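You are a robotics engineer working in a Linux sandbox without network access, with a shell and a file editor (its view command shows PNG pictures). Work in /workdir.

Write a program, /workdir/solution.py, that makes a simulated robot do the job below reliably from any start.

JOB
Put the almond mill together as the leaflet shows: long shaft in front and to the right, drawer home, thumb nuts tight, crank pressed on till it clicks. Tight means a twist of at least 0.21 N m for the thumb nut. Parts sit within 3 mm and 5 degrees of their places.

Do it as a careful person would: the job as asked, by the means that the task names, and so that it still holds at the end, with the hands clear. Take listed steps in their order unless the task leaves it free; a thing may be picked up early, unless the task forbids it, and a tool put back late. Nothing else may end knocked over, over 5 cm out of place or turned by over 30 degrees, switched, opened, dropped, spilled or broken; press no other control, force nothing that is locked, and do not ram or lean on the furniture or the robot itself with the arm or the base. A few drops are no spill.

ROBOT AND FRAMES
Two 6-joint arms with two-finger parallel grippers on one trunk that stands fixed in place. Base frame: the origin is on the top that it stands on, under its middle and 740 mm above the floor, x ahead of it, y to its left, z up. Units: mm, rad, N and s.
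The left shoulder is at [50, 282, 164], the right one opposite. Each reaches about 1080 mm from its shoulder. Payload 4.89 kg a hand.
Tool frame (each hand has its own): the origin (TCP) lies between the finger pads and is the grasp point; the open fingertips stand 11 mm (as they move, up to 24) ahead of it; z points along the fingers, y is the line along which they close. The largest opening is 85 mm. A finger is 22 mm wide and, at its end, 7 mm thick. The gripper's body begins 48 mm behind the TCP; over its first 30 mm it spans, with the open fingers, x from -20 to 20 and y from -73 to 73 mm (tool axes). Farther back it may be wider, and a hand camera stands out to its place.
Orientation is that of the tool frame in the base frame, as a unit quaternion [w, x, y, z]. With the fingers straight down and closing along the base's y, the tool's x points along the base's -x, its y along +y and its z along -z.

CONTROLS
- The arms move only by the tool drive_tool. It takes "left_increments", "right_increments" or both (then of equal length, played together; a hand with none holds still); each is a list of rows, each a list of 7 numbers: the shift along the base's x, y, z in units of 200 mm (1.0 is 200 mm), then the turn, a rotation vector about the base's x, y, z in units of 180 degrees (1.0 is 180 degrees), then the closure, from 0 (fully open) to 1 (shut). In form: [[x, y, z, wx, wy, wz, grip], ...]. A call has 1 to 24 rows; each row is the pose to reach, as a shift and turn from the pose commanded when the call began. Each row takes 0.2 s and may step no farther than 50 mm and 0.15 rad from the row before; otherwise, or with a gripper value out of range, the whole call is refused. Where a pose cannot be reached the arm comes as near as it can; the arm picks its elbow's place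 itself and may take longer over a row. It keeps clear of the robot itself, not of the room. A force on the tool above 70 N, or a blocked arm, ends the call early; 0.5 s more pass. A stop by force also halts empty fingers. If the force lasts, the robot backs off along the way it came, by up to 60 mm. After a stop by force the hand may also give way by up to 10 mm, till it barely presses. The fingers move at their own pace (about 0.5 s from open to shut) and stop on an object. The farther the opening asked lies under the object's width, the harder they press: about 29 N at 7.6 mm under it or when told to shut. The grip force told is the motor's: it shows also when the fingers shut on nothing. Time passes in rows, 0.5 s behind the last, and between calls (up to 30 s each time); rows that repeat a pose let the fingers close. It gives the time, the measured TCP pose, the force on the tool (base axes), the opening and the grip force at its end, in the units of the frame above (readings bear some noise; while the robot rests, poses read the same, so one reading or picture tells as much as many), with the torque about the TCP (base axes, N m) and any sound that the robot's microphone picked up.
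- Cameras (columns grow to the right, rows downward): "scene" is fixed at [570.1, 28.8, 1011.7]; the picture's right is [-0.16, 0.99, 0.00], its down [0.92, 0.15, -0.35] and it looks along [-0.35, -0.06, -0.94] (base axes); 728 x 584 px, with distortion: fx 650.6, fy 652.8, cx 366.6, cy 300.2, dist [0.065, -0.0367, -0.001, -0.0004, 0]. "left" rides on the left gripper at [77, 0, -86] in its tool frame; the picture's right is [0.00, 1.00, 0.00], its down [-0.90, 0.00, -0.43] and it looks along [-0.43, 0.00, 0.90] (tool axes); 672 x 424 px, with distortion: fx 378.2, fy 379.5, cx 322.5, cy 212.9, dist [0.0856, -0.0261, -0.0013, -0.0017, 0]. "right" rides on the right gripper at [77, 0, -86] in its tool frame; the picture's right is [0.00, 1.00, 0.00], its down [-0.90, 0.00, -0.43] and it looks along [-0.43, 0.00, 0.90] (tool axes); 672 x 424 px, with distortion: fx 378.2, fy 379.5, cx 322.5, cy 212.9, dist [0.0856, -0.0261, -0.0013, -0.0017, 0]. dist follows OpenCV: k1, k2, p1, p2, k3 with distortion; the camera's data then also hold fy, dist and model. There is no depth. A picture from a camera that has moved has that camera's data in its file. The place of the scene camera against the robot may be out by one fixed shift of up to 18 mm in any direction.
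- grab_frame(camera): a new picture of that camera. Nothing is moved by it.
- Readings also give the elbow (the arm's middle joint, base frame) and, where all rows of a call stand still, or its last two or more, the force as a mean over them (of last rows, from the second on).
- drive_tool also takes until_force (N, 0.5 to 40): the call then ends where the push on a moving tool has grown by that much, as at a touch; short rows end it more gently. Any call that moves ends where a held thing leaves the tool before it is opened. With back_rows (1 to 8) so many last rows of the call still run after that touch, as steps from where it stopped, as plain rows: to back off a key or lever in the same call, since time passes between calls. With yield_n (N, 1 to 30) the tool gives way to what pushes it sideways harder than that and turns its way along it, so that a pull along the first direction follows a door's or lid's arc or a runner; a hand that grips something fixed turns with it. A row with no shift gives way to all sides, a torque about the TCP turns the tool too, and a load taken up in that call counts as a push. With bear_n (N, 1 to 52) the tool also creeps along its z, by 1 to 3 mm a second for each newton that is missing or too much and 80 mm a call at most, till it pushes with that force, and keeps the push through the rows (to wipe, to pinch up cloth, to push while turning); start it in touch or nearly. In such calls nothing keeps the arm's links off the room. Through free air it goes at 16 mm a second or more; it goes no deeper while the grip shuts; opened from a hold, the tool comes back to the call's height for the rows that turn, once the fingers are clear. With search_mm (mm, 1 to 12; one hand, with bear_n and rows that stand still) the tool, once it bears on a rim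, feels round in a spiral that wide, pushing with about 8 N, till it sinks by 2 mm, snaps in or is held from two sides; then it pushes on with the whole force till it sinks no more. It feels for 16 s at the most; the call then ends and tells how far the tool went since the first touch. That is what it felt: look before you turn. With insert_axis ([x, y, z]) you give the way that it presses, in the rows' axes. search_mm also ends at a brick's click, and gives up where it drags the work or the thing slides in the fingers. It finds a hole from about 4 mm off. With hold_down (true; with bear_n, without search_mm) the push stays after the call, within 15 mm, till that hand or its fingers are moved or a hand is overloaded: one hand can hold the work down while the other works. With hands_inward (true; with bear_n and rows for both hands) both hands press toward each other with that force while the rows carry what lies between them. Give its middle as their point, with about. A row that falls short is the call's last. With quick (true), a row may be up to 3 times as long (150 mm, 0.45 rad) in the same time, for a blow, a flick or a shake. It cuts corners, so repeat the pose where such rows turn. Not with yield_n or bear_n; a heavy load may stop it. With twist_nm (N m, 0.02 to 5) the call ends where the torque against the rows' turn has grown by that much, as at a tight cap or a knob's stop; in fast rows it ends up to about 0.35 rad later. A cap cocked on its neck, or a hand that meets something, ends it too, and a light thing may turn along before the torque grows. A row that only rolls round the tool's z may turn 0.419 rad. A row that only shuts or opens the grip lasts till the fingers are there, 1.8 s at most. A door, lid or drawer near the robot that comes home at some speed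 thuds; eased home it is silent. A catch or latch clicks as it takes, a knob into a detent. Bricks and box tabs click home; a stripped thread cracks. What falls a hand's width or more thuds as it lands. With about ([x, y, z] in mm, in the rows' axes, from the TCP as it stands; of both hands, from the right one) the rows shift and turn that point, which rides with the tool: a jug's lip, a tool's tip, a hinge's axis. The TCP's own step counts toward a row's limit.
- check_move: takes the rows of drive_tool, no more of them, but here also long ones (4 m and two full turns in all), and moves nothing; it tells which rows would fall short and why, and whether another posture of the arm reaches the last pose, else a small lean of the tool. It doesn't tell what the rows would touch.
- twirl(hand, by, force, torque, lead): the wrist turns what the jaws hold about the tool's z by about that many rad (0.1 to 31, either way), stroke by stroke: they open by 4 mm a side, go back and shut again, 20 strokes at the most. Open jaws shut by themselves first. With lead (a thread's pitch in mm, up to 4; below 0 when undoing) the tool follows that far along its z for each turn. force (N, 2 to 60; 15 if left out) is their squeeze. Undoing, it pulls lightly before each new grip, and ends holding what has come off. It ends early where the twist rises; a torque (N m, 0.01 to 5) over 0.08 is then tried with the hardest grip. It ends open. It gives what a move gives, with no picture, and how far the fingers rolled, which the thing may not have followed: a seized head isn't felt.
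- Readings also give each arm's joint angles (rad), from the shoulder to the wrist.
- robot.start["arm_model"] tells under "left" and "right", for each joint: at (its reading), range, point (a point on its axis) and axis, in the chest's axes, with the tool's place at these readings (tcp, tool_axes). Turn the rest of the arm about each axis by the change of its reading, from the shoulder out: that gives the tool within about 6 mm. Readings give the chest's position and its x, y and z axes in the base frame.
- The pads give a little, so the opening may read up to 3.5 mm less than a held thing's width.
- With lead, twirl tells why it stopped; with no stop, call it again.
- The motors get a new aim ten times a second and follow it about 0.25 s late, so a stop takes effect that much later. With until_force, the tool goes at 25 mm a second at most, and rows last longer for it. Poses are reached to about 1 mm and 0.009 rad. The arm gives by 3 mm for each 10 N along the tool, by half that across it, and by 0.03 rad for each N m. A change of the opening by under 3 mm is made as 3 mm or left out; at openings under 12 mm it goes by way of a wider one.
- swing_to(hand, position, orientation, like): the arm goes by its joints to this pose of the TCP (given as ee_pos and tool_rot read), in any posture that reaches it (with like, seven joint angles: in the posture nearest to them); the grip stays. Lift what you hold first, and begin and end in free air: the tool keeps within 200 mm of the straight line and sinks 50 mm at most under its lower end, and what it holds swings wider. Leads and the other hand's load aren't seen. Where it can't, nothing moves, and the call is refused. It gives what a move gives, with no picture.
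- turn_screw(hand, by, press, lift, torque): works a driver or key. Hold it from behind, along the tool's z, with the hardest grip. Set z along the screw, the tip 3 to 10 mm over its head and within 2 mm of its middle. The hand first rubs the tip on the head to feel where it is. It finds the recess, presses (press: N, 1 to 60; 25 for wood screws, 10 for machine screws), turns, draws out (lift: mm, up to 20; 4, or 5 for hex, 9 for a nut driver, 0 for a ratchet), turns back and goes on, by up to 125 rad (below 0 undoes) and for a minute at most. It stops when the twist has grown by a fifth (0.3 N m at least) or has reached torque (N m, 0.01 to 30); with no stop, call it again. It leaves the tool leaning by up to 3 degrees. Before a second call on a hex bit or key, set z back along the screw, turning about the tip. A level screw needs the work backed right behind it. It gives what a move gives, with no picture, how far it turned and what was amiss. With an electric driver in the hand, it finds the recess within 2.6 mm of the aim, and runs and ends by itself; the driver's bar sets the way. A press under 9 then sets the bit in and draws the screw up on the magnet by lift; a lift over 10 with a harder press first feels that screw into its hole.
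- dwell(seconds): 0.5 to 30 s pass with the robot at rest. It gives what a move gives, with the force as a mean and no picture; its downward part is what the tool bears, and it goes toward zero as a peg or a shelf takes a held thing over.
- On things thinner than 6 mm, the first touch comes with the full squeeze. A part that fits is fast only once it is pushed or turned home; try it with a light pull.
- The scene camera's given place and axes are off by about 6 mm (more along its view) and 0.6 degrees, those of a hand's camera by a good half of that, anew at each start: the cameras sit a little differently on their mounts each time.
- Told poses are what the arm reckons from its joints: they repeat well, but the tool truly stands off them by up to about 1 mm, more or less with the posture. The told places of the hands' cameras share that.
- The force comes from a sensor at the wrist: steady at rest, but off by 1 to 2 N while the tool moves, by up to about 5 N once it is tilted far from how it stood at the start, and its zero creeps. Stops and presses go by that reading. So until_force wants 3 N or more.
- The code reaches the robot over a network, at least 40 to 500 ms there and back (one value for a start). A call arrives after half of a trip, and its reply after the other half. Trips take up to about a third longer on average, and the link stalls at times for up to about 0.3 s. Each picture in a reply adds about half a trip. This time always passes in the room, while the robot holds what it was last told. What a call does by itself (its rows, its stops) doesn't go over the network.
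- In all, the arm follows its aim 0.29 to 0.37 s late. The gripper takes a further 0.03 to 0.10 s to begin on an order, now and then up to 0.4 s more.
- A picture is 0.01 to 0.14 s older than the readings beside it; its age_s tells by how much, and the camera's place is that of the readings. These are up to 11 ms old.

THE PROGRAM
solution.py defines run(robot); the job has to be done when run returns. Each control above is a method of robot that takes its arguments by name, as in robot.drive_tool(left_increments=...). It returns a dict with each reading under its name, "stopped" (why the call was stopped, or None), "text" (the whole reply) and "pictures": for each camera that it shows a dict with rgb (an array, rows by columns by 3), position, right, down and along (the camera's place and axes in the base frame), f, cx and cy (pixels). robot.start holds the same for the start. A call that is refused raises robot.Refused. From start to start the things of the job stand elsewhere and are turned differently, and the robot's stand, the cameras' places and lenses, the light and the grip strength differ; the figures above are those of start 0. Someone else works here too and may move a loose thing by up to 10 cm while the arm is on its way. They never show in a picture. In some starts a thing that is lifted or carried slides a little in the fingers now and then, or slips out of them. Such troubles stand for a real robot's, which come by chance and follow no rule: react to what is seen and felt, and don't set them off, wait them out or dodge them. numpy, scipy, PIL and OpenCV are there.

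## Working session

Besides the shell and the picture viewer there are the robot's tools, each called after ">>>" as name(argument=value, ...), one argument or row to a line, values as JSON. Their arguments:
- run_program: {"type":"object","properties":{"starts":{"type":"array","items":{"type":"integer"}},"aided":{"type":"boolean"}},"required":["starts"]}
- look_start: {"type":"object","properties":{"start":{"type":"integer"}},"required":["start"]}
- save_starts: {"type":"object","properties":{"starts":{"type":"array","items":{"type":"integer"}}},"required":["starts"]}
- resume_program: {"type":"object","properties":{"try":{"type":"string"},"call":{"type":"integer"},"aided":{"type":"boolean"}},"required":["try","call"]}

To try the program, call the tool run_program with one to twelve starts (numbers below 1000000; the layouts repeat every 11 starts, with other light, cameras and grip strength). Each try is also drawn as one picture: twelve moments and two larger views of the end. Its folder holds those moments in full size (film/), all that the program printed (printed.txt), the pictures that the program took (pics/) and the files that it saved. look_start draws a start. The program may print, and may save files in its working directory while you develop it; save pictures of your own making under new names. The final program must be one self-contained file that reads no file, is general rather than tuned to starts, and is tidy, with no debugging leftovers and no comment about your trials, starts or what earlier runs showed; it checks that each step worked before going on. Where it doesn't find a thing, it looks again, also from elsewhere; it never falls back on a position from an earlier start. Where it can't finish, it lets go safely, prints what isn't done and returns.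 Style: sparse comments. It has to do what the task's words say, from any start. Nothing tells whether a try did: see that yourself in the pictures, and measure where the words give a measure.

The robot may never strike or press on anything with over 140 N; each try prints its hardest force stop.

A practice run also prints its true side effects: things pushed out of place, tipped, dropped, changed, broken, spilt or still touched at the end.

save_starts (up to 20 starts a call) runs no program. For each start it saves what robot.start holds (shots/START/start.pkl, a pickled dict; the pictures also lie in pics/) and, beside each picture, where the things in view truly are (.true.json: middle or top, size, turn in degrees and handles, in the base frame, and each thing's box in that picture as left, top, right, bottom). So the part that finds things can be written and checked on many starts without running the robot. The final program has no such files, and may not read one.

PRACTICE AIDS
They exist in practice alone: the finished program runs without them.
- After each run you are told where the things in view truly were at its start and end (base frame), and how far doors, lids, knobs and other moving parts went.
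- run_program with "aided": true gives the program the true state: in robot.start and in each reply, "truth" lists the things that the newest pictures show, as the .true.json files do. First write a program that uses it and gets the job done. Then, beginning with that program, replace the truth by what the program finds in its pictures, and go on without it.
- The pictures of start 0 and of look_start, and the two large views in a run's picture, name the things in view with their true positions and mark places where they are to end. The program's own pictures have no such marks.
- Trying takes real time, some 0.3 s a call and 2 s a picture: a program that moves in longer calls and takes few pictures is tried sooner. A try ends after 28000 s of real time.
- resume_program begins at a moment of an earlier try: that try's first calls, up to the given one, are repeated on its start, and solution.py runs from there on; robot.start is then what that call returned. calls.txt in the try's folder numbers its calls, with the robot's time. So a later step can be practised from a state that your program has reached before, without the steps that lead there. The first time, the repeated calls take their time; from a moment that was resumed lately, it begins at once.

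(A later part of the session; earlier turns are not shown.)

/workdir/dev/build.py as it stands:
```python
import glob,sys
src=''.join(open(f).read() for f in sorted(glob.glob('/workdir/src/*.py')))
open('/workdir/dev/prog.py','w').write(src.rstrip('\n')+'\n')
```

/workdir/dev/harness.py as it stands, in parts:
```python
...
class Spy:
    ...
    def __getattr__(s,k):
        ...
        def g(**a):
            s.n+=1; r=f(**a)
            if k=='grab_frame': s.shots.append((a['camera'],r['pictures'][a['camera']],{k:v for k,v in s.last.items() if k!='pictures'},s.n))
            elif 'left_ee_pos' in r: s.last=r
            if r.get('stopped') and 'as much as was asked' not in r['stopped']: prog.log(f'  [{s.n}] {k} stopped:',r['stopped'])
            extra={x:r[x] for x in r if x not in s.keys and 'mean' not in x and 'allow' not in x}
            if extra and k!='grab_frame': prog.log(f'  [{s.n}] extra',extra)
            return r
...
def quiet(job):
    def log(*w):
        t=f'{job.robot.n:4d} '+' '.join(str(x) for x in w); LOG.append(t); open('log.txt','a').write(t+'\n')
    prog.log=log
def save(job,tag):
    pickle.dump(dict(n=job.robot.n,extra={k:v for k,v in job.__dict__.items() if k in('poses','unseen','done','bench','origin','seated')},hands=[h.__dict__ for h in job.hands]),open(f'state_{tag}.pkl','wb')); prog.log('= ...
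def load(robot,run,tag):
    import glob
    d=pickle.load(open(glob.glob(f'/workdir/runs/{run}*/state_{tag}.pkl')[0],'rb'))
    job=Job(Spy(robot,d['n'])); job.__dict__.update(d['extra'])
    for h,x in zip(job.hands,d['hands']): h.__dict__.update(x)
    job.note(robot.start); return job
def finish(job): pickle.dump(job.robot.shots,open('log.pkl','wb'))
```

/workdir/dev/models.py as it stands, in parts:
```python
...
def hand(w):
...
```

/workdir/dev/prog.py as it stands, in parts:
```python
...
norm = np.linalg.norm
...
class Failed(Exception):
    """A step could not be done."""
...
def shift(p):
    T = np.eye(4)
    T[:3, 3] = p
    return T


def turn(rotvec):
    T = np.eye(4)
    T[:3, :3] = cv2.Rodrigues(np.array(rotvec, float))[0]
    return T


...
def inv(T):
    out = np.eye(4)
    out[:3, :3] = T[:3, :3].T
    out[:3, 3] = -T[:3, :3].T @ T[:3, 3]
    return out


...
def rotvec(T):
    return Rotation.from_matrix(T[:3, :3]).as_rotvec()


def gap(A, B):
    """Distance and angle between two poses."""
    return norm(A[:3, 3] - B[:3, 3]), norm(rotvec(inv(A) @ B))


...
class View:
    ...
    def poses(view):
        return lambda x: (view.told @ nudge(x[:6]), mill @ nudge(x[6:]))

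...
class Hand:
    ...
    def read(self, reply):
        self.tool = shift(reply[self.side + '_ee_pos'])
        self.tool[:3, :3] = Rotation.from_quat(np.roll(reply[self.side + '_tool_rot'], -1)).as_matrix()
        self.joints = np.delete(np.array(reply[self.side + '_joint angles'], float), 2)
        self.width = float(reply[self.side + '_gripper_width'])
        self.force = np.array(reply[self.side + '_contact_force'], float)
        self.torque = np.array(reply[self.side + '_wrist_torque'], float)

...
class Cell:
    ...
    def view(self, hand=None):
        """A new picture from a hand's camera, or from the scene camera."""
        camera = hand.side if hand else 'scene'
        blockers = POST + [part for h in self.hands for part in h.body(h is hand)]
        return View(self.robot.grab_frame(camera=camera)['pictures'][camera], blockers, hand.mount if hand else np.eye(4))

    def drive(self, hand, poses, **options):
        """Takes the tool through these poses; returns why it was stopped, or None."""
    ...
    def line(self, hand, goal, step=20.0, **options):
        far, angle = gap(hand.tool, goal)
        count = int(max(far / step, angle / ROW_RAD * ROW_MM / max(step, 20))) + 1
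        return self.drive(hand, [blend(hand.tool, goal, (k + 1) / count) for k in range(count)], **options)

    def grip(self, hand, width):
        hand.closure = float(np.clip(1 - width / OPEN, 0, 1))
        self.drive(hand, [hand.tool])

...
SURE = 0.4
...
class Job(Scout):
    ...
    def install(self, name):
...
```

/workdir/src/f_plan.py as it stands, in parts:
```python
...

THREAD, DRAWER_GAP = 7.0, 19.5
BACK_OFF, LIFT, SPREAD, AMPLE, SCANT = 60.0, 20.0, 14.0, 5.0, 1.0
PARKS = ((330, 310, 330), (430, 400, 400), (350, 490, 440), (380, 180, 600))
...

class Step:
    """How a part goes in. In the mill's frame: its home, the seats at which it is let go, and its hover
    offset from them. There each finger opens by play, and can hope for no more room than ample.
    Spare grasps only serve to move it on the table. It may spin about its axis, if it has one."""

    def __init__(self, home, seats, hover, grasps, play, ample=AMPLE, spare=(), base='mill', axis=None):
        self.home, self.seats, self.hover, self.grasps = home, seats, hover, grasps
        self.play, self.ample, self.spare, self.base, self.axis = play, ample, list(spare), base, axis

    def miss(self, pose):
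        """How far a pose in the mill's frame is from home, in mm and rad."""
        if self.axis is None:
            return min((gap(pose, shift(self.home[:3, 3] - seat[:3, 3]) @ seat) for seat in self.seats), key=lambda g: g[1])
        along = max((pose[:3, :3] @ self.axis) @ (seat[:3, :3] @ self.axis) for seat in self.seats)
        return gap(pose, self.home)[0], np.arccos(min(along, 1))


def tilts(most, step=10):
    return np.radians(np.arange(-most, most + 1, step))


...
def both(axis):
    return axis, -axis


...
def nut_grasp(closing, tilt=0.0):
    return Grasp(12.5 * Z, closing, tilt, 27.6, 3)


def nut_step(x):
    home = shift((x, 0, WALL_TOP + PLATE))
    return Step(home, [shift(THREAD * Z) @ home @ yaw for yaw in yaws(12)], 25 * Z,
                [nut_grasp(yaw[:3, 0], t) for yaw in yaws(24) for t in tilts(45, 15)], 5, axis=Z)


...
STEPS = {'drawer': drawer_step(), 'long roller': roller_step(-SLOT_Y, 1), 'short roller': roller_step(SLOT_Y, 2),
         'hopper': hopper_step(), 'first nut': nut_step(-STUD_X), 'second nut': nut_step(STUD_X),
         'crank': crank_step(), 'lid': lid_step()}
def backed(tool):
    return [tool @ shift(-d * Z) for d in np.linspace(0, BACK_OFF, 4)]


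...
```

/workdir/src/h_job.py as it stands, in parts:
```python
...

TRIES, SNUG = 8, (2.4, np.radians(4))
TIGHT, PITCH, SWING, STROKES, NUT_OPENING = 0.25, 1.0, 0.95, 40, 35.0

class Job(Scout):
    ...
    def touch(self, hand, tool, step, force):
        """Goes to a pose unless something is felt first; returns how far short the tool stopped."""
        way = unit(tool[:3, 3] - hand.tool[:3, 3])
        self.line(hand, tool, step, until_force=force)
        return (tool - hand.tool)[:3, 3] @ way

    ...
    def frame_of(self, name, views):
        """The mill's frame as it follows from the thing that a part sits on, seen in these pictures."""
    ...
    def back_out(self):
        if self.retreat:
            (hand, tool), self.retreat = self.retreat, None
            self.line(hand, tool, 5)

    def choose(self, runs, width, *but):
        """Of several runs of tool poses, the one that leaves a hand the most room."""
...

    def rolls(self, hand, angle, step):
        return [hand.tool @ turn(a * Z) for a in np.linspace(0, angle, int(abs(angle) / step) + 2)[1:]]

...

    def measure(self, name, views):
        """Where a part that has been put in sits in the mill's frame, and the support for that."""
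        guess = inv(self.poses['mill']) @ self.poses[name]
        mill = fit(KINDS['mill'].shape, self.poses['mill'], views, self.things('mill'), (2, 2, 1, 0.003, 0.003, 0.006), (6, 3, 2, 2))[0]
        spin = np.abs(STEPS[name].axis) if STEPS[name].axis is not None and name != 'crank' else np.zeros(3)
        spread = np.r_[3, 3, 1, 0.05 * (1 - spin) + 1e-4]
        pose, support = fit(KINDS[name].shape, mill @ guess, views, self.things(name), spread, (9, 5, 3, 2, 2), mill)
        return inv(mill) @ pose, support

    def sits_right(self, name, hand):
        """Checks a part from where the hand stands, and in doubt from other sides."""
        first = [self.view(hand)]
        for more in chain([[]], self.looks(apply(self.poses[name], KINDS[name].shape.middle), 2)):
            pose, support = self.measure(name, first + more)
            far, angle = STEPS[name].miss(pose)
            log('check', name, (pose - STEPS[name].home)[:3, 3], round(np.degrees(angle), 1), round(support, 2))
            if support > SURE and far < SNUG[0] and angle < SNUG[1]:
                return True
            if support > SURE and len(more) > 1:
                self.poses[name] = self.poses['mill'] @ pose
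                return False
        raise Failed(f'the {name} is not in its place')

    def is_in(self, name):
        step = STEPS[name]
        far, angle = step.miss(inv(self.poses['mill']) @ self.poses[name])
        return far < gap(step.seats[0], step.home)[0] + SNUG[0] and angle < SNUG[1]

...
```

```bash
cd /workdir && cat src/d_vision.py
```

```text
# ---------------------------------------------------------------- vision

CELL = 3.0
AREA = ((-60, 420), (-400, 400))


def ramp(value, low, high):
    return np.clip((value - low) / (high - low), 0, 1)


def lookup(image, pixels, how=cv2.INTER_LINEAR, border=cv2.BORDER_CONSTANT):
    pixels = pixels.astype(np.float32)
    return cv2.remap(image, pixels[..., 0], pixels[..., 1], how, borderMode=border)


class View:
    """One picture, its camera, and the parts of the robot that may block it."""

    def __init__(self, picture, blockers, mount=np.eye(4)):
        self.rgb = np.asarray(picture['rgb'])
        self.focal = np.array([picture['f'], picture.get('fy', picture['f'])])
        self.centre = np.array([picture['cx'], picture['cy']])
        self.lens = np.array(picture.get('dist', np.zeros(5)), float)
        self.told = frame(picture['position'], picture['right'], picture['down'], picture['along'])
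        self.camera = self.told @ mount
        self.blockers = [(s, pose) for s, pose in blockers if s.distance(apply(inv(pose), self.told[None, :3, 3]))[0] > 10]
        self.smooth = cv2.GaussianBlur(self.rgb.astype(np.float32), (0, 0), 0.7)
        g = np.log(self.smooth + 20)
        self.tones = np.dstack([g.mean(2), 2 * (g[..., 0] - g[..., 2]), 2 * (g[..., 0] - g[..., 1])])
        self.stuff = None

    def pixel(self, points):
        """Pixels of points given in the camera's frame."""
        xy = np.clip(points[..., :2] / np.maximum(points[..., 2:], 1), -2, 2)
        x, y = xy[..., 0], xy[..., 1]
        r = np.minimum(x * x + y * y, 2)
        k1, k2, p1, p2, k3 = self.lens
        d = 1 + r * (k1 + r * (k2 + r * k3))
        bent = [x * d + 2 * p1 * x * y + p2 * (r + 2 * x * x), y * d + p1 * (r + 2 * y * y) + 2 * p2 * x * y]
        return np.stack(bent, -1) * self.focal + self.centre

    def project(self, points):
        return self.pixel(apply(inv(self.camera), points))

    def inside(self, pixels):
        return np.all((pixels > 3) & (pixels < np.array(self.rgb.shape[1::-1]) - 4), axis=-1)

    def cover(self, things):
        """A mask of the pixels that these things cover."""
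        mask = np.zeros(self.rgb.shape[:2], np.uint8)
        for shape, pose in things:
            corners = apply(inv(self.camera) @ pose, shape.corners)
            pixels, first = self.pixel(corners).round().astype(np.int32), 0
            for solid in shape.solids:
                own = slice(first, first + len(solid.corners))
                ahead, first = pixels[own][corners[own, 2] > 15], own.stop
                if len(ahead) > 2:
                    cv2.fillConvexPoly(mask, cv2.convexHull(ahead), 1)
        return mask

    def unblocked(self, things):
        return 1 - cv2.dilate(self.cover(self.blockers + things), np.ones((3, 3), np.uint8)).astype(np.float32)

    def stuffs(self):
        """How much each pixel looks like each material, judged against the colour of the table."""
        if self.stuff is None:
            g = np.log(self.smooth + 6)
            spots = self.project(np.array(list(product(range(-20, 360, 8), range(-400, 400, 8), [0])), float))
            u, v = spots[self.inside(spots)].astype(int).T
            table = g[v, u][self.unblocked([])[v, u] > 0]
            table = table if len(table) > 20 else g.reshape(-1, 3)
            blue = table[:, 2] - table[:, 0]
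            g = g - np.median(table[blue >= np.percentile(blue, 65)], axis=0)
            light, warm, yellow = g.mean(2), g[..., 0] - g[..., 2], g[..., 1] - g[..., 2]
            grain = np.sqrt(cv2.GaussianBlur((light - cv2.GaussianBlur(light, (0, 0), 2)) ** 2, (0, 0), 2.5))
            red = ramp(warm - 2 * np.maximum(yellow, 0.12), 0.05, 0.25)
            grey = ramp(warm, 0.04, 0.12) * ramp(warm, 0.5, 0.35)
            self.stuff = {'red': red,
                          'wood': ramp(yellow, 0.24, 0.36) * ramp(yellow, 0.95, 0.7) * (1 - red),
                          'brass': ramp(yellow, 0.55, 0.8),
                          'steel': grey * ramp(light, -1.3, -0.8),
                          'stone': grey * ramp(grain, 0.03, 0.055),
                          'black': ramp(warm, 0.5, 0.35) * ramp(light, -0.45, -0.8),
                          'paper': ramp(warm, 0.1, 0.2) * ramp(yellow, 0.35, 0.25) * ramp(light, -0.7, -0.3)}
        return self.stuff

    def edges_near(self, pixels, normals, span):
        """Offset along each normal, and strength, of the likeliest edge within span pixels."""
        steps = np.arange(-span - 1, span + 1.01, 0.5)
        line = pixels[:, None] + steps[:, None] * normals[:, None]
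        along = normals[:, None, ::-1] * (1, -1)
        profile = np.mean([lookup(self.tones, line + k * along, cv2.INTER_CUBIC, cv2.BORDER_REPLICATE)
                           for k in (-1.5, 0, 1.5)], axis=0)
        slope = norm(profile[:, 2:] - profile[:, :-2], axis=2)
        before, here, after, steps = slope[:, :-2], slope[:, 1:-1], slope[:, 2:], steps[2:-2]
        peak = (here >= before) & (here > after)
        best = np.arange(len(pixels)), np.argmax(peak * np.sqrt(here) * np.exp(-(steps / span) ** 2), axis=1)
        fine = 0.25 * (before - after)[best] / np.minimum((before - 2 * here + after)[best], -1e-6)
        return (steps[best[1]] + fine) * peak[best], (here * peak)[best]

    def snap(self, pixels, normals, weight, span):
        """The shift of up to span pixels that lays an outline best on the picture's edges."""
        shifts = np.array(list(product(np.arange(-span, span + 1), repeat=2)))
        some = slice(None, None, len(pixels) // 150 + 1)
        spots, normals = pixels[some, None] + shifts, normals[some, None]
        slope = norm(lookup(self.tones, spots + normals) - lookup(self.tones, spots - normals), axis=2)
        score = weight[some] @ (slope / (slope + 0.15))
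        return shifts[np.argmax(score * np.exp(-0.1 * (shifts ** 2).sum(1) / span ** 2))]

    def match(self, shape, camera, pose, others, span):
        """Pairs the visible outline of a shape with edges: points, normals, pixels found, weights."""
        eye = apply(inv(pose), camera[:3, 3])
        points, along = shape.outline(eye)
        seen = inv(camera) @ pose
        keep = self.inside(self.pixel(apply(seen, points))) & (apply(seen, points)[:, 2] > 20)
        points, along = points[keep], along[keep]
        keep = ~shape.hides(eye, points)
        for other, where in others:
            T = inv(where) @ pose
            keep[keep] = ~other.hides(apply(T, eye), apply(T, points[keep]), slack=-1.0)
        points, along = points[keep], along[keep]
        if len(points) < 8:
            return None
        pixels = self.pixel(apply(seen, points))
        tangents = self.pixel(apply(seen, points + 0.1 * along)) - pixels
        normals = unit(tangents)[:, ::-1] * (-1, 1)
        length = norm(tangents, axis=1)
        weight = ramp(length, 0, 0.5 * length.max())
        if span > 4:
            pixels = pixels + self.snap(pixels, normals, weight, span)
        offset, strength = self.edges_near(pixels, normals, min(span, 4))
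        return points, normals, pixels + offset[:, None] * normals, weight * ramp(strength, 0.015, 0.1)


def align(sights, spread, spans=(9, 5, 3, 2), start=None):
    """Fits parameters x, each within about its spread of 0, so that shapes lie on the pictures' edges.

    A sight is (view, shape, poses, others), where poses(x) gives the poses of camera and shape.
    Returns x and, for each sight, how many outline points are in view and how many lie on an edge.
    """
    spread = np.array(spread, float)
    x = np.zeros(len(spread)) if start is None else np.array(start, float)
    for span in spans:
        found = [view.match(shape, *poses(x), others, span) for view, shape, poses, others in sights]
        if not any(found):
            return x, np.zeros((len(sights), 2))

        def misses(x):
            out = []
            for (view, _, poses, _), m in zip(sights, found):
                if m:
                    camera, pose = poses(x)
                    out.append(((view.pixel(apply(inv(camera) @ pose, m[0])) - m[2]) * m[1]).sum(1))
            return np.concatenate(out)

        weight = np.concatenate([m[3] * min(1, 80 / len(m[3])) for m in found if m])
        miss = misses(x)
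        slope = np.array([(misses(x + 1e-3 * step) - miss) * 1e3 for step in np.diag(spread)]).T
        change = np.zeros(len(x))
        for _ in range(10):
            w = weight / (1 + ((miss + slope @ change) / (0.25 * span)) ** 2)
            change = -np.linalg.solve(slope.T @ (slope * w[:, None]) + np.eye(len(x)), slope.T @ (w * miss) + x / spread)
        x = x + change * spread
    close = np.abs(miss + slope @ change) < 1.0
    counts, at = [], 0
    for m in found:
        n = len(m[3]) if m else 0
        counts.append((n, (close[at:at + n] * ramp(m[3], 0, 0.4)).sum() if m else 0))
        at += n
    return x, np.array(counts, float)


RESTING = (15, 15, 0.01, 1e-4, 1e-4, 0.3)


def fit(shape, guess, views, things, spread=RESTING, spans=(9, 5, 3, 2), axes=np.eye(4)):
    """Refines a pose, with its spread given along the axes of some frame.

    Returns the pose and the share of its visible outline that lies on edges.
    """
    about = axes.copy()
    about[:3, 3] = apply(guess, shape.middle)
    rest = inv(about) @ guess
    sights = [(v, shape, lambda x, v=v: (v.camera, about @ nudge(x) @ rest), v.blockers + things) for v in views]
    x, counts = align(sights, spread, spans)
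    return about @ nudge(x) @ rest, counts[:, 1].sum() / (counts[:, 0].sum() + 8)


def colour_search(kind, views, things, area, count):
    """The likeliest resting poses of a thing by its colours alone, with their scores."""
    cell = CELL * (3 if kind.shape.radius > 200 else 1)
    pad = int((norm(kind.shape.corners[:, :2], axis=1).max() + 20) / cell) + 1
    xs, ys = (np.arange(low - pad * cell, high + pad * cell, cell) for low, high in area)
    grid = np.stack(np.meshgrid(xs, ys, [0], indexing='ij'), -1)[:, :, 0]
    masks = [v.unblocked(things) for v in views]
    stacks = [np.dstack([m * v.stuffs()[s] for s in kind.faces] + [m]) for v, m in zip(views, masks)]
    planes = {}

    def plane(height):
        level = round((height + kind.height) / (2 * cell))
        if level not in planes:
            total = sum(lookup(s, v.project(grid + level * 2 * cell * Z)) for v, s in zip(views, stacks))
            planes[level] = np.moveaxis(total[..., :-1] / (total[..., -1:] + 0.3), -1, 0).copy()
        return planes[level]

    def mean(points, channel, yaw):
        total = 0
        for x, y, z in apply(turn(yaw * Z), points):
            i, j = pad + round(x / cell), pad + round(y / cell)
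            total = total + plane(z)[channel, i:i + len(xs) - 2 * pad, j:j + len(ys) - 2 * pad]
        return total / len(points)

    def rate(yaw):
        main, *others = (mean(points, channel, yaw) for channel, points in enumerate(kind.faces.values()))
        around = mean(np.c_[kind.around, np.full(len(kind.around), -kind.height)], 0, yaw)
        return (main - 0.6 * around) * (0.4 + 0.6 * others[0] if others else 1)

    yaws = np.arange(0, max(kind.period - 0.01, 0.01), PI / 24)
    score = np.array([rate(yaw) for yaw in yaws])
    peaks = np.argwhere((score == maximum_filter(score, 5, mode=('wrap', 'nearest', 'nearest'))) & (score > 0.1))
    peaks = sorted(map(tuple, peaks), key=lambda p: -score[p])[:count]
    return [(shift((xs[pad + i], ys[pad + j], kind.height)) @ turn(yaws[k] * Z), score[k, i, j]) for k, i, j in peaks]


def search(kind, views, things, area=AREA):
    """The best resting pose of a thing in these views, with its colour score and its edge support."""
    best = None, 0, 0
    for guess, colour in colour_search(kind, views, things, area, 5):
        if colour > 0.7 * best[1]:
            pose, support = fit(kind.shape, guess, views, things)
            if colour * support > best[1] * best[2]:
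                best = pose, colour, support
    return best


def search_mill(views):
    """The mill is too tall and hollow for a view from above: its silhouette is laid on the red pixels."""
    kind = KINDS['mill']
    gains = [(2 * v.stuffs()['red'] - 1) * v.unblocked([]) for v in views]

    def gain(pose):
        return sum(cv2.sumElems(g * v.cover([(kind.shape, pose)]))[0] for v, g in zip(views, gains))

    def climb(pose, sizes):
        best = gain(pose)
        for size in sizes:
            for step in np.diag([size, size, 0, 0, 0, size / 80])[[0, 1, 5]]:
                for move in (nudge(step), nudge(-step)):
                    while (score := gain(pose @ move)) > best:
                        pose, best = pose @ move, score
        return best, pose

    middles = [shift(apply(pose, kind.shape.middle)) for pose, _ in colour_search(kind, views, [], AREA, 1)]
    rough = [climb(m @ turn(k * PI / 6 * Z) @ shift(-kind.shape.middle), (12,)) for m in middles for k in range(12)]
    fits = [fit(kind.shape, climb(pose, (8, 4, 2))[1], views, []) for _, pose in sorted(rough, key=lambda r: -r[0])[:3]]
    return max(fits, key=lambda f: f[1], default=(None, 0))


def search_leaflet(mill, views):
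    """The leaflet stands behind the mill and faces the same way."""
    area = [(c - 200, c + 200) for c in apply(mill, 280 * Y)[:2]]
    found = colour_search(KINDS['leaflet'], views, [(KINDS['mill'].shape, mill)], area, 20)
    return next((pose for pose, score in found if score > 0.4 and gap(pose, mill)[1] < 0.5), None)


def long_shaft(roller, views, things):
    """The support for a long shaft at the right end of a roller."""
    return fit(LONG_END, roller, views, things, (1.5, 1.5, 0.7, 1e-4, 1e-4, 0.03), (4, 3, 2))[1]


def calibrate(views, tool, mill):
    """A hand camera's true mount and the mill's pose, from pictures of the mill; tool is the pose at the last one."""
    def poses(view):
        return lambda x: (view.told @ nudge(x[:6]), mill @ nudge(x[6:]))

    sights = [(view, KINDS['mill'].shape, poses(view), view.blockers) for view in views]
    spread = (2.5, 2.5, 5, 0.006, 0.006, 0.006, 10, 10, 0.1, 1e-4, 1e-4, 0.1)
    x = align(sights, spread, (20, 12, 8, 6, 4, 3, 2, 2))[0]
    mount, last = nudge(x[:6]), views[-1]
    offset = align([(last, OPEN_PADS, lambda d: (last.told @ shift(d) @ mount, tool), [])], (1, 1, 1), (8, 5, 3, 2))[0]
    return shift(offset) @ mount, mill @ nudge(x[6:])
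```

```bash
cd /workdir && python3 - <<'E'
import re
s=open('dev/harness.py').read()
s=s.replace("""'mean' not in x and 'allow' not in x}""","""'mean' not in x and 'allow' not in x and 'stopped in row' not in x}""")
s+='''
def steps(job,names):
    quiet(job)
    try:
        for name in names:
            job.install(name); save(job,name.replace(' ','_'))
    finally: finish(job)
def start_no():
    return int(os.getcwd().split('start')[-1].split('_')[0])
'''
open('dev/harness.py','w').write(s)
E
cat > solution.py <<'E'
import sys; sys.path.insert(0,'/workdir/dev')
from harness import *
def run(robot):
    print(os.getcwd())
    job=load(robot,'020_start4','hopper')
    steps(job,['first nut','second nut'])
E
python3 dev/build.py; ls runs | tail -8; cat dev/exp_crank.py
```

```text
018_start0
018_start4
019_start0
019_start4
020_start0
020_start3
020_start4
020_start5
import sys; sys.path.insert(0,'/workdir/dev')
from harness import *
def run(robot):
    job=load(robot,'013_start8','touch'); job.robot.n=134
    try:
        hand=job.hands[0]; mill,seat=job.seated['mill'],job.seated['seat']; hand.part=None; job.poses['second nut']=mill@seat
        hand.closure=0.5
        job.line(hand,shift(60*Z)@hand.tool)
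        tt=np.radians(20); grasp=Grasp((2.5-11*(1/np.cos(tt)-1)-6.5*np.tan(tt))*X,Y,tt,18,4); seat=shift((88,-SLOT_Y,SHAFT_Z))@turn(-0.39*X)
        job.pick(hand,'crank',grasp)
        mill=job.hover(hand,seat)
        v=job.view(hand)
        R,e=fit(KINDS['long roller'].shape,job.poses['long roller'],[v],job.things('long roller'),(1.5,1,.3,1e-4,.003,.006),(4,3,2),mill); print('roller',(inv(mill)@R)[:3,3],e)
        job.seated=dict(mill=mill,seat=seat); save(job,'crankhover')
        at=lambda o: mill@shift(o)@seat@inv(hand.hold)
        def rep(t): print(t,(inv(mill)@hand.tool@hand.hold)[:3,3],'F',mill[:3,:3].T@hand.force,'T',mill[:3,:3].T@hand.torque,'w',hand.width,job.reply['text'].split('1.215]')[-1][:200].replace('\n',' '))
        job.line(hand,at(18*X),2,until_force=6); rep('near'); job.view(hand)
        for k in range(24):
            job.drive(hand,[shift(-1.5*mill[:3,0])@hand.tool]); rep(k)
            if k%4==3: job.view(hand)
            if norm(hand.force)>32: break
        job.view(hand); job.view()
    finally: finish(job)
```

>>> resume_program(
  try="020_start4",
  call=117,
)

```text
start 4: the program crashed; ended at 748 s after 252 calls; force stops 0; side effects: none; picture: runs/021_start4/film.png
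truly, at the start (base frame, mm): flour drawer middle [45.0, 130.0, 21.0], turned -60.0 degrees; short shaft roller middle [250.0, -199.0, 30.0], turned 2.0 degrees; long shaft roller middle [166.0, -224.0, 30.0], turned 17.0 degrees; mill hopper middle [226.0, 232.0, 28.0], turned -116.0 degrees; hopper lid middle [23.0, 293.0, 17.0], turned -127.0 degrees; thumb nut middle [91.0, -115.0, 9.0], turned -64.0 degrees; thumb nut middle [37.0, -125.0, 9.0], turned -57.0 degrees; mill crank middle [19.0, -271.0, 9.0], turned -30.0 degrees; leaflet middle [440.0, 22.0, 133.0], turned -96.0 degrees; roller rest middle [208.0, -200.0, 7.0], turned -89.0 degrees
truly, at the end (base frame, mm): flour drawer middle [155.0, 11.0, 29.0], turned -90.0 degrees; short shaft roller middle [187.0, 11.0, 98.0], turned 0.0 degrees; long shaft roller middle [142.0, -14.0, 98.0], turned 179.0 degrees; mill hopper middle [166.0, 9.0, 153.0], turned 90.0 degrees; hopper lid middle [23.0, 293.0, 17.0], turned -127.0 degrees; thumb nut middle [91.0, -115.0, 9.0], turned -64.0 degrees; thumb nut middle [165.0, 78.0, 137.0], turned -172.0 degrees; mill crank middle [19.0, -271.0, 9.0], turned -30.0 degrees; leaflet middle [440.0, 22.0, 133.0], turned -96.0 degrees; roller rest middle [208.0, -200.0, 7.0], turned -89.0 degrees
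/workdir/runs/021_start4
Trying again: the first nut does not get tight.
Trying again: the fingers missed the nut.
Trying again: the fingers missed the nut.
Trying again: the fingers missed the nut.
Trying again: the fingers missed the nut.
Trying again: the fingers missed the nut.
Trying again: the fingers missed the nut.
Trying again: the fingers missed the nut.
Traceback (most recent call last):
  File "solution.py", line 6, in run
    steps(job,['first nut','second nut'])
    ~~~~~^^^^^^^^^^^^^^^^^^^^^^^^^^^^^^^^
  File "/workdir/dev/harness.py", line 39, in steps
    job.install(name); save(job,name.replace(' ','_'))
    ~~~~~~~~~~~^^^^^^
  File "/workdir/dev/prog.py", line 1587, in install
    raise Failed(f'the {name} could not be put in')
prog.Failed: the first nut could not be put in
```

```bash
cd /workdir && grep -v -e extra -e held runs/021_start4/log.txt | cut -c1-170 | head -80
```

```text
 117 plan first nut right [330. 310. 330.] room 5.0 tilt 0 0
 122 close look first nut [-1.37  1.86  0.7 ] 0.0 0.77
 126 grip 28.1 [ 0.2 -0.3  1.6] [-0.54 -0.36  0.03] 0.0 0.8
 130   mill [0.59 0.06 0.07] 0.69
 132   mill [0.15 0.01 0.16] 0.66
 134   mill [ 0.33 -0.07  0.01] 0.66
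 136   mill [0.33 0.21 0.28] 0.67
 139 seat first nut short -1.3 [ 0.47 -1.85 -1.33] [-0.4 -0.3  1.9]
 141 choose right 2.360058183532388
 143   mill [ 0.48 -0.73  0.1 ] 0.61
 148   stroke False 27.6 0.02 1.9 [-4.  -0.1  1. ] [-0.54  0.06 -0.41] None
 152   stroke False 27.6 0.04 1.9 [-3.5  0.1  1.6] [-0.39  0.45  0.39] None
 156   stroke False 28.1 0.04 1.89 [-0.4  3.8  1.4] [-0.16 -0.09 -0.61] None
 160   stroke False 27.3 0.04 1.9 [0.7 0.2 0.3] [-0.31 -0.47  0.68] None
 164   stroke False 28.1 0.0 1.9 [-1.3  1.5  0.4] [-0.41  0.59 -0.72] None
 168   stroke False 27.6 0.05 1.9 [-3.9  2.8  0.5] [-0.44 -0.13  0.28] None
 172   stroke False 27.3 0.0 1.89 [-6.9  1.6  0.9] [-0.58  0.7  -0.42] None
 176   stroke False 28.1 0.02 1.89 [-9.1 -2.9  2.6] [-0.74  1.68 -0.33] None
 180   stroke False 27.6 0.04 1.89 [-14.8  -4.    3.4] [-0.67  1.26  0.47] None
 184   stroke False 28.1 0.01 1.9 [-14.9  -1.8   0.6] [-0.04  0.08  0.07] None
 188   stroke False 27.3 -0.0 1.9 [-20.9  -8.1   2.5] [-1.13  2.33 -0.23] None
 192   stroke False 26.8 -0.03 1.89 [-24.1  -8.1   1.9] [-0.24 -0.03  0.26] None
 196   stroke False 26.8 -0.02 1.9 [-24.6  -7.2   2.1] [-0.44  0.73  0.16] None
 200   stroke False 26.8 -0.03 1.9 [-25.8  -6.9   1.8] [-0.05 -0.28  0.46] None
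 204   stroke False 26.8 -0.04 1.9 [-25.1  -6.5   1.9] [-0.25  0.47 -0.34] None
 208   stroke False 26.8 -0.04 1.9 [-26.1  -5.4   1.8] [-0.01 -0.56 -0.45] None
 212   stroke False 26.8 -0.04 1.9 [-27.2  -5.6   3.9] [-0.09 -0.5  -0.25] None
 216   stroke False 26.8 -0.04 1.9 [-26.5  -4.8   2.4] [-0.17  0.41  0.25] None
 220   stroke False 26.8 -0.05 1.9 [-26.3  -5.1   2.5] [-0.12  0.14  0.35] None
 224   stroke False 26.8 -0.08 1.9 [-27.7  -4.4   2.5] [-0.27 -0.25 -0.26] None
 228   stroke False 26.8 -0.05 1.9 [-29.1  -2.9   2.1] [-0.03  0.44 -0.16] None
 232   stroke False 26.8 -0.11 1.9 [-28.   -3.9   2. ] [-0.05 -0.28  0.04] None
 236   stroke False 26.8 -0.09 1.9 [-29.4  -1.9   1.7] [-0.2   0.19  0.34] None
 240   [240] drive_tool stopped: stopped in row 3 (right hand): the torque grew by the amount asked; the commanded pose is now the measured one
 240   stroke False 26.8 -0.1 0.71 [-2.3  0.2  0.8] [ 4.53  3.21 -0.47] stopped in row 3 (right hand): the torque grew by 
 244   stroke False 28.1 0.04 1.91 [-3.2  0.4  1.6] [-0.46  0.01 -0.51] None
 248   stroke False 27.3 0.04 1.9 [-0.5  2.3  0.8] [-0.63  0.62  0.29] None
 252   stroke False 28.1 0.02 1.9 [-0.8  0.6  0.6] [-0.19 -0.31  0.69] None
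 256   stroke False 27.6 0.06 1.9 [-3.9 -0.6  3.7] [-0.42  0.23 -0.21] None
 260   stroke False 27.3 0.01 1.9 [-6.8 -0.2  0.8] [-0.63  0.62  0.59] None
 264   stroke False 28.1 0.03 1.89 [-10.6  -0.3   1.5] [-0.95  1.22  0.29] None
 268   [268] drive_tool stopped: stopped in row 5 (right hand): the torque grew by the amount asked; the commanded pose is now the measured one
 268   stroke False 27.3 -0.1 1.33 [-0.1  2.1  0.2] [0.32 1.79 0.09] stopped in row 5 (right hand): the torque grew by 
 272   [272] drive_tool stopped: stopped in row 2 (right hand): the torque grew by the amount asked; the commanded pose is now the measured one
 272   stroke False 28.1 -0.1 0.06 [ 1.   1.3 -0.1] [ 0.19 -0.46 -0.31] stopped in row 2 (right hand): the torque grew by 
 276   [276] drive_tool stopped: stopped in row 2 (right hand): the torque grew by the amount asked; the commanded pose is now the measured one
 276   stroke False 28.1 -0.29 0.04 [-0.5 -0.1  0.4] [ 0.09 -0.26 -0.31] stopped in row 2 (right hand): the torque grew by 
 280   [280] drive_tool stopped: stopped in row 2 (right hand): the torque grew by the amount asked; the commanded pose is now the measured one
 280   stroke False 27.3 -0.32 0.05 [-0.5  0.1  0.6] [ 0.09 -0.26 -0.31] stopped in row 2 (right hand): the torque grew by 
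 284   [284] drive_tool stopped: stopped in row 2 (right hand): the torque grew by the amount asked; the commanded pose is now the measured one
 284   stroke False 27.3 -0.29 0.07 [0.1 0.9 0.3] [ 0.09 -0.26 -0.41] stopped in row 2 (right hand): the torque grew by 
 288   [288] drive_tool stopped: stopped in row 2 (right hand): the torque grew by the amount asked; the commanded pose is now the measured one
 288   stroke False 27.3 -0.29 0.03 [-1.4  0.5  0.2] [ 0.09 -0.26 -0.51] stopped in row 2 (right hand): the torque grew by 
 292   [292] drive_tool stopped: stopped in row 2 (right hand): the torque grew by the amount asked; the commanded pose is now the measured one
 292   stroke False 27.3 -0.3 0.03 [-0.8  0.7  0.5] [-0.05 -0.28 -0.51] stopped in row 2 (right hand): the torque grew by 
 296   [296] drive_tool stopped: stopped in row 2 (right hand): the torque grew by the amount asked; the commanded pose is now the measured one
 296   stroke False 27.3 -0.26 0.03 [-0.2  0.5  0.8] [-0.05 -0.28 -0.51] stopped in row 2 (right hand): the torque grew by 
 300   [300] drive_tool stopped: stopped in row 2 (right hand): the torque grew by the amount asked; the commanded pose is now the measured one
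 300   stroke False 27.3 -0.3 0.03 [-0.7  0.   1. ] [-0.05 -0.28 -0.61] stopped in row 2 (right hand): the torque grew by 
 304   [304] drive_tool stopped: stopped in row 2 (right hand): the torque grew by the amount asked; the commanded pose is now the measured one
 304   stroke False 27.3 -0.28 0.05 [-0.5  0.7  0.3] [-0.19 -0.31 -0.61] stopped in row 2 (right hand): the torque grew by 
 306 choose right 2.360058183532388
 308   mill [ 0.41 -0.8   0.14] 0.67
 315 choose right 2.360058183532388
 317   mill [ 0.55 -0.69  0.15] 0.68
 324 choose right 2.360058183532388
 326   mill [ 0.59 -0.55  0.13] 0.64
 333 choose right 2.360058183532388
 335   mill [ 0.55 -0.57  0.12] 0.61
 342 choose right 2.360058183532388
 344   mill [ 0.65 -0.57 -0.02] 0.62
 351 choose right 2.360058183532388
 353   mill [ 0.7  -0.52  0.04] 0.64
 360 choose right 2.360058183532388
 362   mill [ 0.68 -0.73  0.05] 0.61
 367   stroke False 0.0 0.01 1.9 [-0.7  0.8  0.2] [-0.84  0.54 -2.46] None
```

```bash
cd /workdir && python3 - <<'E'
s=open('src/h_job.py').read()
a=s.index("    def rolls(self"); b=s.index("    def measure(self")
s=s[:a]+'''    def rolls(self, hand, angle):
        return [hand.tool @ turn(a * Z) for a in np.linspace(0, angle, int(abs(angle) / 0.4) + 2)[1:]]

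    def regrip(self, hand, start):
        """Rolls back and takes a new grip on the nut, giving way to the side force of the last one."""
        pushed = hand.force
        self.grip(hand, NUT_OPENING)
        back = self.rolls(hand, rotvec(inv(hand.tool) @ start)[2])
        self.drive(hand, back + [shift(np.clip(0.1 * (pushed - hand.force), -1, 1) * (1, 1, 0)) @ back[-1]])
        self.grip(hand, 0)
        if abs(hand.width - NUT_WIDTH) > 4:
            self.grip(hand, NUT_OPENING)
            raise Failed('the fingers missed the nut')

    def pull_tight(self, hand):
        """Turns on in small steps, each read at rest; tells whether the twist got high enough."""
        slack, most = hand.torque, 0
        for _ in range(8):
            self.drive(hand, self.rolls(hand, 0.04))
            most = max(most, (slack - hand.torque) @ hand.tool[:3, 2])
            log('  pull', round((slack - hand.torque) @ hand.tool[:3, 2], 2), hand.force)
            if most > 1.25 * TIGHT:
                break
        return most > TIGHT

    def tighten(self, name):
        """Runs a nut down in strokes that keep the fingers clear of the hopper, then pulls it tight."""
        home = self.poses['mill'] @ STEPS[name].home
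        sweeps = [[home @ nut_grasp(c).tool @ turn(a * Z) for a in (0, -SWING, SWING)] for c in both(Y)]
        hand, (tool, *_) = self.choose(sweeps, NUT_OPENING, name)
        tool = self.frame_of(name, [self.view(hand)]) @ inv(self.poses['mill']) @ tool
        self.line(hand, backed(tool)[-1])
        if self.touch(hand, tool, 4, 8) > 2:
            raise Failed(f'the hand did not get round the {name}')
        stiff = False
        for _ in range(STROKES):
            self.regrip(hand, tool @ turn(-SWING * Z))
            if stiff and self.pull_tight(hand):
                self.grip(hand, NUT_OPENING)
                self.back_out()
                self.poses[name] = home
                return hand
            slack = hand.torque
            stiff = not stiff and (self.drive(hand, self.rolls(hand, 2 * SWING), twist_nm=TIGHT / 2) is not None
                                   or (slack - hand.torque) @ tool[:3, 2] > TIGHT / 2)
            log('  stroke', stiff, round(hand.width, 1), round((slack - hand.torque) @ tool[:3, 2], 2), hand.force, (inv(tool) @ hand.tool)[:3, 3])
        self.grip(hand, NUT_OPENING)
        raise Failed(f'the {name} does not get tight')

'''+s[b:]
s=s.replace("TIGHT, PITCH, SWING, STROKES, NUT_OPENING = 0.25, 1.0, 0.95, 40, 35.0","TIGHT, SWING, STROKES, NUT_OPENING = 0.25, 0.95, 50, 35.0")
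open('src/h_job.py','w').write(s)
s=open('src/f_plan.py').read()
s=s.replace("closing, tilt, 27.6, 3)","closing, tilt, NUT_WIDTH, 3)").replace("THREAD, DRAWER_GAP = 7.0, 19.5","THREAD, NUT_WIDTH, DRAWER_GAP = 7.0, 27.6, 19.5")
open('src/f_plan.py','w').write(s)
E
python3 dev/build.py
cat > solution.py <<'E'
import sys; sys.path.insert(0,'/workdir/dev')
from harness import *
def run(robot):
    job=load(robot,f'020_start{start_no()}','hopper')
    steps(job,['first nut','second nut'])
E
```

```text
(no output)
```

>>> resume_program(
  try="020_start4",
  call=117,
)

```text
start 4: the program crashed; ended at 908 s after 303 calls; force stops 0; side effects: none; picture: runs/022_start4/film.png
truly, at the start (base frame, mm): flour drawer middle [45.0, 130.0, 21.0], turned -60.0 degrees; short shaft roller middle [250.0, -199.0, 30.0], turned 2.0 degrees; long shaft roller middle [166.0, -224.0, 30.0], turned 17.0 degrees; mill hopper middle [226.0, 232.0, 28.0], turned -116.0 degrees; hopper lid middle [23.0, 293.0, 17.0], turned -127.0 degrees; thumb nut middle [91.0, -115.0, 9.0], turned -64.0 degrees; thumb nut middle [37.0, -125.0, 9.0], turned -57.0 degrees; mill crank middle [19.0, -271.0, 9.0], turned -30.0 degrees; leaflet middle [440.0, 22.0, 133.0], turned -96.0 degrees; roller rest middle [208.0, -200.0, 7.0], turned -89.0 degrees
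truly, at the end (base frame, mm): flour drawer middle [155.0, 11.0, 29.0], turned -90.0 degrees; short shaft roller middle [187.0, 11.0, 98.0], turned 0.0 degrees; long shaft roller middle [142.0, -14.0, 98.0], turned 179.0 degrees; mill hopper middle [166.0, 9.0, 153.0], turned 90.0 degrees; hopper lid middle [23.0, 293.0, 17.0], turned -127.0 degrees; thumb nut middle [165.0, -58.0, 137.0], turned 178.0 degrees; thumb nut middle [165.0, 78.0, 137.0], turned -172.0 degrees; mill crank middle [19.0, -271.0, 9.0], turned -30.0 degrees; leaflet middle [440.0, 22.0, 133.0], turned -96.0 degrees; roller rest middle [208.0, -200.0, 7.0], turned -89.0 degrees; gun barrel middle [230.0, -580.0, 45.0], turned -90.0 degrees; round nozzle middle [125.0, -524.0, 22.0], turned -90.0 degrees
Trying again: the second nut slipped out of the hand.
Traceback (most recent call last):
  File "/workdir/dev/prog.py", line 1585, in install
    hand = self.bring(name)
  File "/workdir/dev/prog.py", line 1565, in bring
    if self.pick(name, move):
       ~~~~~~~~~^^^^^^^^^^^^
  File "/workdir/dev/prog.py", line 1366, in pick
    self.line(hand, shift(LIFT * Z) @ hand.tool, 8)
    ~~~~~~~~~^^^^^^^^^^^^^^^^^^^^^^^^^^^^^^^^^^^^^^
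  File "/workdir/dev/prog.py", line 891, in line
    return self.drive(hand, [blend(hand.tool, goal, (k + 1) / count) for k in range(count)], **options)
           ~~~~~~~~~~^^^^^^^^^^^^^^^^^^^^^^^^^^^^^^^^^^^^^^^^^^^^^^^^^^^^^^^^^^^^^^^^^^^^^^^^^^^^^^^^^^
  File "/workdir/dev/prog.py", line 883, in drive
    raise Failed(f'the {name} slipped out of the hand')
prog.Failed: the second nut slipped out of the hand

During handling of the above exception, another exception occurred:

Traceback (most recent call last):
  File "solution.py", line 5, in run
    steps(job,['first nut','second nut'])
    ~~~~~^^^^^^^^^^^^^^^^^^^^^^^^^^^^^^^^
  File "/workdir/dev/harness.py", line 39, in steps
    job.install(name); save(job,name.replace(' ','_'))
    ~~~~~~~~~~~^^^^^^
  File "/workdir/dev/prog.py", line 1595, in install
    self.find(name)
    ~~~~~~~~~^^^^^^
  File "/workdir/dev/prog.py", line 1291, in find
    raise Lost(f'the {name} was not found')
prog.Lost: the second nut was not found
```

```bash
cd /workdir; grep -v -e extra -e held -e '  mill' runs/022_start4/log.txt | cut -c1-150 | head -90
```

```text
 117 plan first nut right [330. 310. 330.] room 5.0 tilt 0 0
 122 close look first nut [-1.17  1.79  0.77] 0.0 0.77
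 126 grip 28.1 [0.2 0.6 1.3] [-0.25  0.17 -0.37] 0.0 0.84
 135 seat first nut short -1.5 [ 0.27 -1.94 -1.5 ] [0.8 0.1 1.4]
 137 choose right 2.360058183532388
 145   stroke False 27.3 0.04 [-1.2  1.5  0.3] [-0.07  0.53 -0.11]
 149   stroke False 27.6 0.03 [-3.8  0.2  0.4] [ 0.13  0.74 -0.31]
 153   stroke False 28.1 0.03 [-0.6  4.1  0.8] [-0.27  0.03 -0.01]
 157   stroke False 26.8 0.01 [3.4 5.1 0.3] [-0.67 -0.27 -0.01]
 161   stroke False 27.6 0.04 [ 0.  -0.5  0.4] [-0.37 -0.17  0.19]
 165   stroke False 27.6 0.04 [ 0.1 -0.1  0.4] [-0.37 -0.17  0.59]
 169   stroke False 27.3 0.01 [-0.5  0.6  0.3] [-0.37  0.03  0.59]
 173   stroke False 28.1 0.05 [ 0.1 -0.8  0.5] [-0.87 -0.47  0.49]
 177   stroke False 27.6 0.03 [-0.4  0.5  0.7] [-0.47 -0.07 -0.21]
 181   stroke False 27.6 0.03 [0.  0.7 0.3] [-0.37  0.03  0.09]
 185   stroke False 28.1 0.04 [ 0.6 -0.2  1. ] [-0.57 -0.17  0.59]
 189   stroke False 27.3 0.03 [0.1 0.1 0.3] [-0.47 -0.07  0.09]
 193   stroke False 28.1 -0.0 [ 1.  -0.1  0.5] [-0.47 -0.57  0.09]
 197   stroke False 27.6 0.04 [ 0.  -0.6  0.8] [-0.37 -0.37  0.49]
 201   stroke False 27.3 0.03 [-0.4 -0.3  0.9] [-0.57 -0.07 -0.21]
 205   stroke False 28.1 0.03 [-0.3  1.2  0.8] [-0.47  0.03  0.29]
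 209   stroke False 27.3 0.06 [0.2 0.4 0.9] [-0.37 -0.27  0.49]
 213   stroke False 27.6 0.04 [-0.3  0.7  0.8] [-0.37 -0.07  0.59]
 217   stroke False 28.1 0.01 [-0.5  1.5  0.6] [-0.37  0.03  0.29]
 221   [221] drive_tool stopped: stopped in row 5 (right hand): the torque grew by the amount asked; the commanded pose is now the measured one
 221   stroke True 26.8 -0.08 [-0.1  0.3  0.7] [-0.37 -0.07  0.59]
 225   pull 0.12 [-0.5  0.1  0.3]
 226   pull 0.14 [-0.1 -0.7  1. ]
 227   pull 0.19 [ 0.2 -0.2  1.1]
 228   pull 0.22 [0.5 0.6 0.9]
 229   pull 0.2 [ 1.   1.2 -0.1]
 230   pull 0.29 [-0.1 -0.8  1.2]
 231   pull 0.31 [ 0.3 -0.3  1.3]
 232   pull 0.29 [-0.3  0.2  0.5]
 235 check first nut [-0.37 -0.3  -0.47] 4.7 0.82
 238 check first nut [0.19 0.08 1.75] 1.6 0.72
 238 == state first_nut call 238 t 512.6
 238 plan second nut right [330. 310. 330.] room 5.0 tilt 0 0
 242 close look second nut [-1.51  1.34  0.62] 0.0 0.8
 246 grip 28.1 [-0.4  0.1  0.7] [ 0.05 -0.41  0.32] 0.0 0.8
 257 seat second nut short -1.8 [ 0.95 -2.32 -1.81] [ 0.2 -0.3  1.2]
 259 choose right 2.360058183532246
 267   stroke False 28.1 0.03 [0.4 0.8 0.3] [0.45 0.06 0.34]
 271   stroke False 27.3 0.03 [-0.6  0.6  0.5] [ 0.35 -0.04  0.54]
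 275   stroke False 27.6 0.01 [0.  1.4 0.2] [ 0.45  0.16 -0.06]
 279   stroke False 27.6 0.03 [-0.4 -0.3  0.6] [ 0.35 -0.14  0.24]
 283   stroke False 27.3 0.05 [-0.7  0.4  1.1] [0.55 0.26 0.44]
 287   stroke False 28.1 0.05 [-1.1 -0.9  1. ] [ 0.15  0.16 -0.26]
 291   stroke False 27.6 0.04 [0.2 0.  0.6] [ 0.25 -0.04  0.14]
 295   stroke False 27.6 0.04 [-0.3  0.   1.2] [0.35 0.16 0.54]
 299   stroke False 28.1 0.05 [-0.6  0.4  1.2] [0.25 0.16 0.24]
 303   stroke False 27.3 0.05 [-0.6  0.   0.9] [ 0.15 -0.14  0.54]
 307   stroke False 27.6 0.01 [ 0.3 -0.1  0.9] [ 0.25 -0.14  0.24]
 311   stroke False 27.6 0.04 [ 0.7 -0.5  0.9] [ 0.15 -0.24  0.44]
 315   stroke False 27.3 -0.0 [-0.4  0.3  0.8] [ 0.35 -0.14  0.14]
 319   stroke False 28.1 0.02 [-0.3  0.5  0.6] [ 0.35 -0.34 -0.06]
 323   stroke False 27.6 0.04 [-0.9  1.   0.7] [ 0.25 -0.44  0.04]
 327   stroke False 27.6 0.03 [-0.7  0.3  0.9] [ 0.25 -0.54  0.14]
 331   stroke False 28.1 0.05 [-0.2  1.3  0.5] [ 0.45 -0.64  0.24]
 335   stroke False 27.3 0.03 [-1.5  0.5  0.8] [ 0.55 -0.44  0.14]
 339   stroke False 28.1 0.04 [1.1 0.2 0.6] [ 0.45 -0.84  0.34]
 343   [343] drive_tool stopped: stopped in row 5 (right hand): the torque grew by the amount asked; the commanded pose is now the measured one
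 343   stroke True 28.1 -0.13 [0.6 0.3 1.5] [ 0.46 -0.94  0.34]
 347   pull 0.13 [-0.4 -0.3  0.9]
 348   pull 0.15 [0.5 0.9 0.7]
 349   pull 0.18 [-1.7 -0.5  0.9]
 350   pull 0.21 [-1.5 -1.1  1.3]
 351   pull 0.24 [-1.1 -0.1  0.7]
 352   pull 0.29 [-1.3 -1.7  1.5]
 353   pull 0.3 [-1.  -0.5  0.8]
 354   pull 0.37 [0.7 0.3 0.7]
 357 check second nut [ 0.35  0.1  -0.86] 4.5 0.82
 359 check second nut [ 1.11 -0.33  0.34] 5.3 0.74
 361 check second nut [ 1.24 -0.11  0.2 ] 5.0 0.69
 361 plan second nut right [330. 310. 330.] room 5.0 tilt 0 0
 365 close look second nut [-0.57 -0.63  0.44] 1.8 0.8
 369 grip 27.6 [3.8 0.2 1.2] [-1.2  -0.68  0.13] 0.9 0.61
 374 search second nut (array([  21.89, -160.85,    0.  ]), 0) 0.5 0.19
 377 search second nut (array([  21.89, -160.85,    0.  ]), 0) 0.5 0.19
 380 search second nut (array([  31.87, -155.86,    0.  ]), 0) 0.3 0.08
 385 search second nut None 0 0
 390 search second nut None 0 0
 395 search second nut None 0 0
 400 search second nut None 0 0
 405 search second nut None 0 0
 410 search second nut None 0 0
 415 search second nut None 0 0
 420 search second nut None 0 0
```

```bash
cd /workdir && python3 - <<'E'
s=open('src/f_plan.py').read()
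a=s.index("class Step:"); b=s.index("def tilts(")
s=s[:a]+'''class Step:
    """How a part goes in. In the mill's frame: its home, the seats at which it is let go, and its hover
    offset from them. There each finger opens by play, and can hope for no more room than ample.
    Spare grasps only serve to move it on the table. It may spin about its axis, if it has one."""

    def __init__(self, home, seats, hover, grasps, play, ample=AMPLE, spare=(), base='mill', axis=None, skew=0.07):
        self.home, self.seats, self.hover, self.grasps = home, seats, hover, grasps
        self.play, self.ample, self.spare, self.base, self.axis, self.skew = play, ample, list(spare), base, axis, skew

    def takes(self, pose, slack=0.0):
        """Whether a pose in the mill's frame is home, give or take some slack."""
        if self.axis is None:
            angle = min(gap(pose, seat)[1] for seat in self.seats)
        else:
            angle = min(norm((pose - seat)[:3, :3] @ self.axis) for seat in self.seats)
        return gap(pose, self.home)[0] < SNUG + slack and angle < self.skew


'''+s[b:]
s=s.replace("BACK_OFF, LIFT, SPREAD, AMPLE, SCANT = 60.0, 20.0, 14.0, 5.0, 1.0","BACK_OFF, LIFT, SPREAD, AMPLE, SCANT, SNUG = 60.0, 20.0, 14.0, 5.0, 1.0, 2.4")
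s=s.replace("for t in tilts(45, 15)], 5, axis=Z)","for t in tilts(45, 15)], 5, axis=Z, skew=0.2)")
open('src/f_plan.py','w').write(s)
s=open('src/h_job.py').read()
s=s.replace("TRIES, SNUG = 8, (2.4, np.radians(4))\nTIGHT, SWING, STROKES, NUT_OPENING = 0.25, 0.95, 50, 35.0","TRIES, TIGHT, SWING, STROKES, NUT_OPENING = 8, 0.27, 0.95, 50, 35.0")
s=s.replace("""            far, angle = STEPS[name].miss(pose)
            log('check', name, (pose - STEPS[name].home)[:3, 3], round(np.degrees(angle), 1), round(support, 2))
            if support > SURE and far < SNUG[0] and angle < SNUG[1]:""","""            log('check', name, (pose - STEPS[name].home)[:3, 3], np.degrees(rotvec(inv(self.poses[name]) @ self.poses['mill'] @ pose)), round(support, 2))
            if support > SURE and STEPS[name].takes(pose):""")
s=s.replace("""        far, angle = step.miss(inv(self.poses['mill']) @ self.poses[name])
        return far < gap(step.seats[0], step.home)[0] + SNUG[0] and angle < SNUG[1]""","""        return step.takes(inv(self.poses['mill']) @ self.poses[name], gap(step.seats[0], step.home)[0])""")
s=s.replace("""        for _ in range(8):
            self.drive(hand, self.rolls(hand, 0.04))""","""        for _ in range(12):
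            self.drive(hand, self.rolls(hand, 0.05))""")
open('src/h_job.py','w').write(s)
E
python3 dev/build.py
cat > solution.py <<'E'
import sys; sys.path.insert(0,'/workdir/dev')
from harness import *
class Stop(Exception): pass
def press_on(job,hand,goal,way):
    mill=job.poses['mill']; job.seated=dict(goal=goal,way=way); save(job,'crankhover')
    def rep(t): prog.log(t,(inv(mill)@hand.tool@hand.hold)[:3,3],'F',mill[:3,:3].T@hand.force,'T',mill[:3,:3].T@hand.torque,'w',hand.width)
    job.line(hand,shift(-18*way)@goal@inv(hand.hold),2,until_force=6); rep('near'); job.view(hand)
    for k in range(24):
        job.drive(hand,[shift(1.5*way)@hand.tool]); rep(k)
        if k%4==3: job.view(hand)
        if norm(hand.force)>32: break
    job.view(hand); job.view()
    raise Stop
def run(robot):
    job=load(robot,f'022_start{start_no()}','first_nut'); job.robot.n=357
    mill=job.poses['mill']; job.poses['second nut']=mill@STEPS['second nut'].home; job.done.append('second nut')
    job.hands[1].closure=1-35/85
    save(job,'second_nut')
    Job.press_on=press_on
    try: steps(job,['crank'])
    except Stop: pass
E
```

```text
(no output)
```

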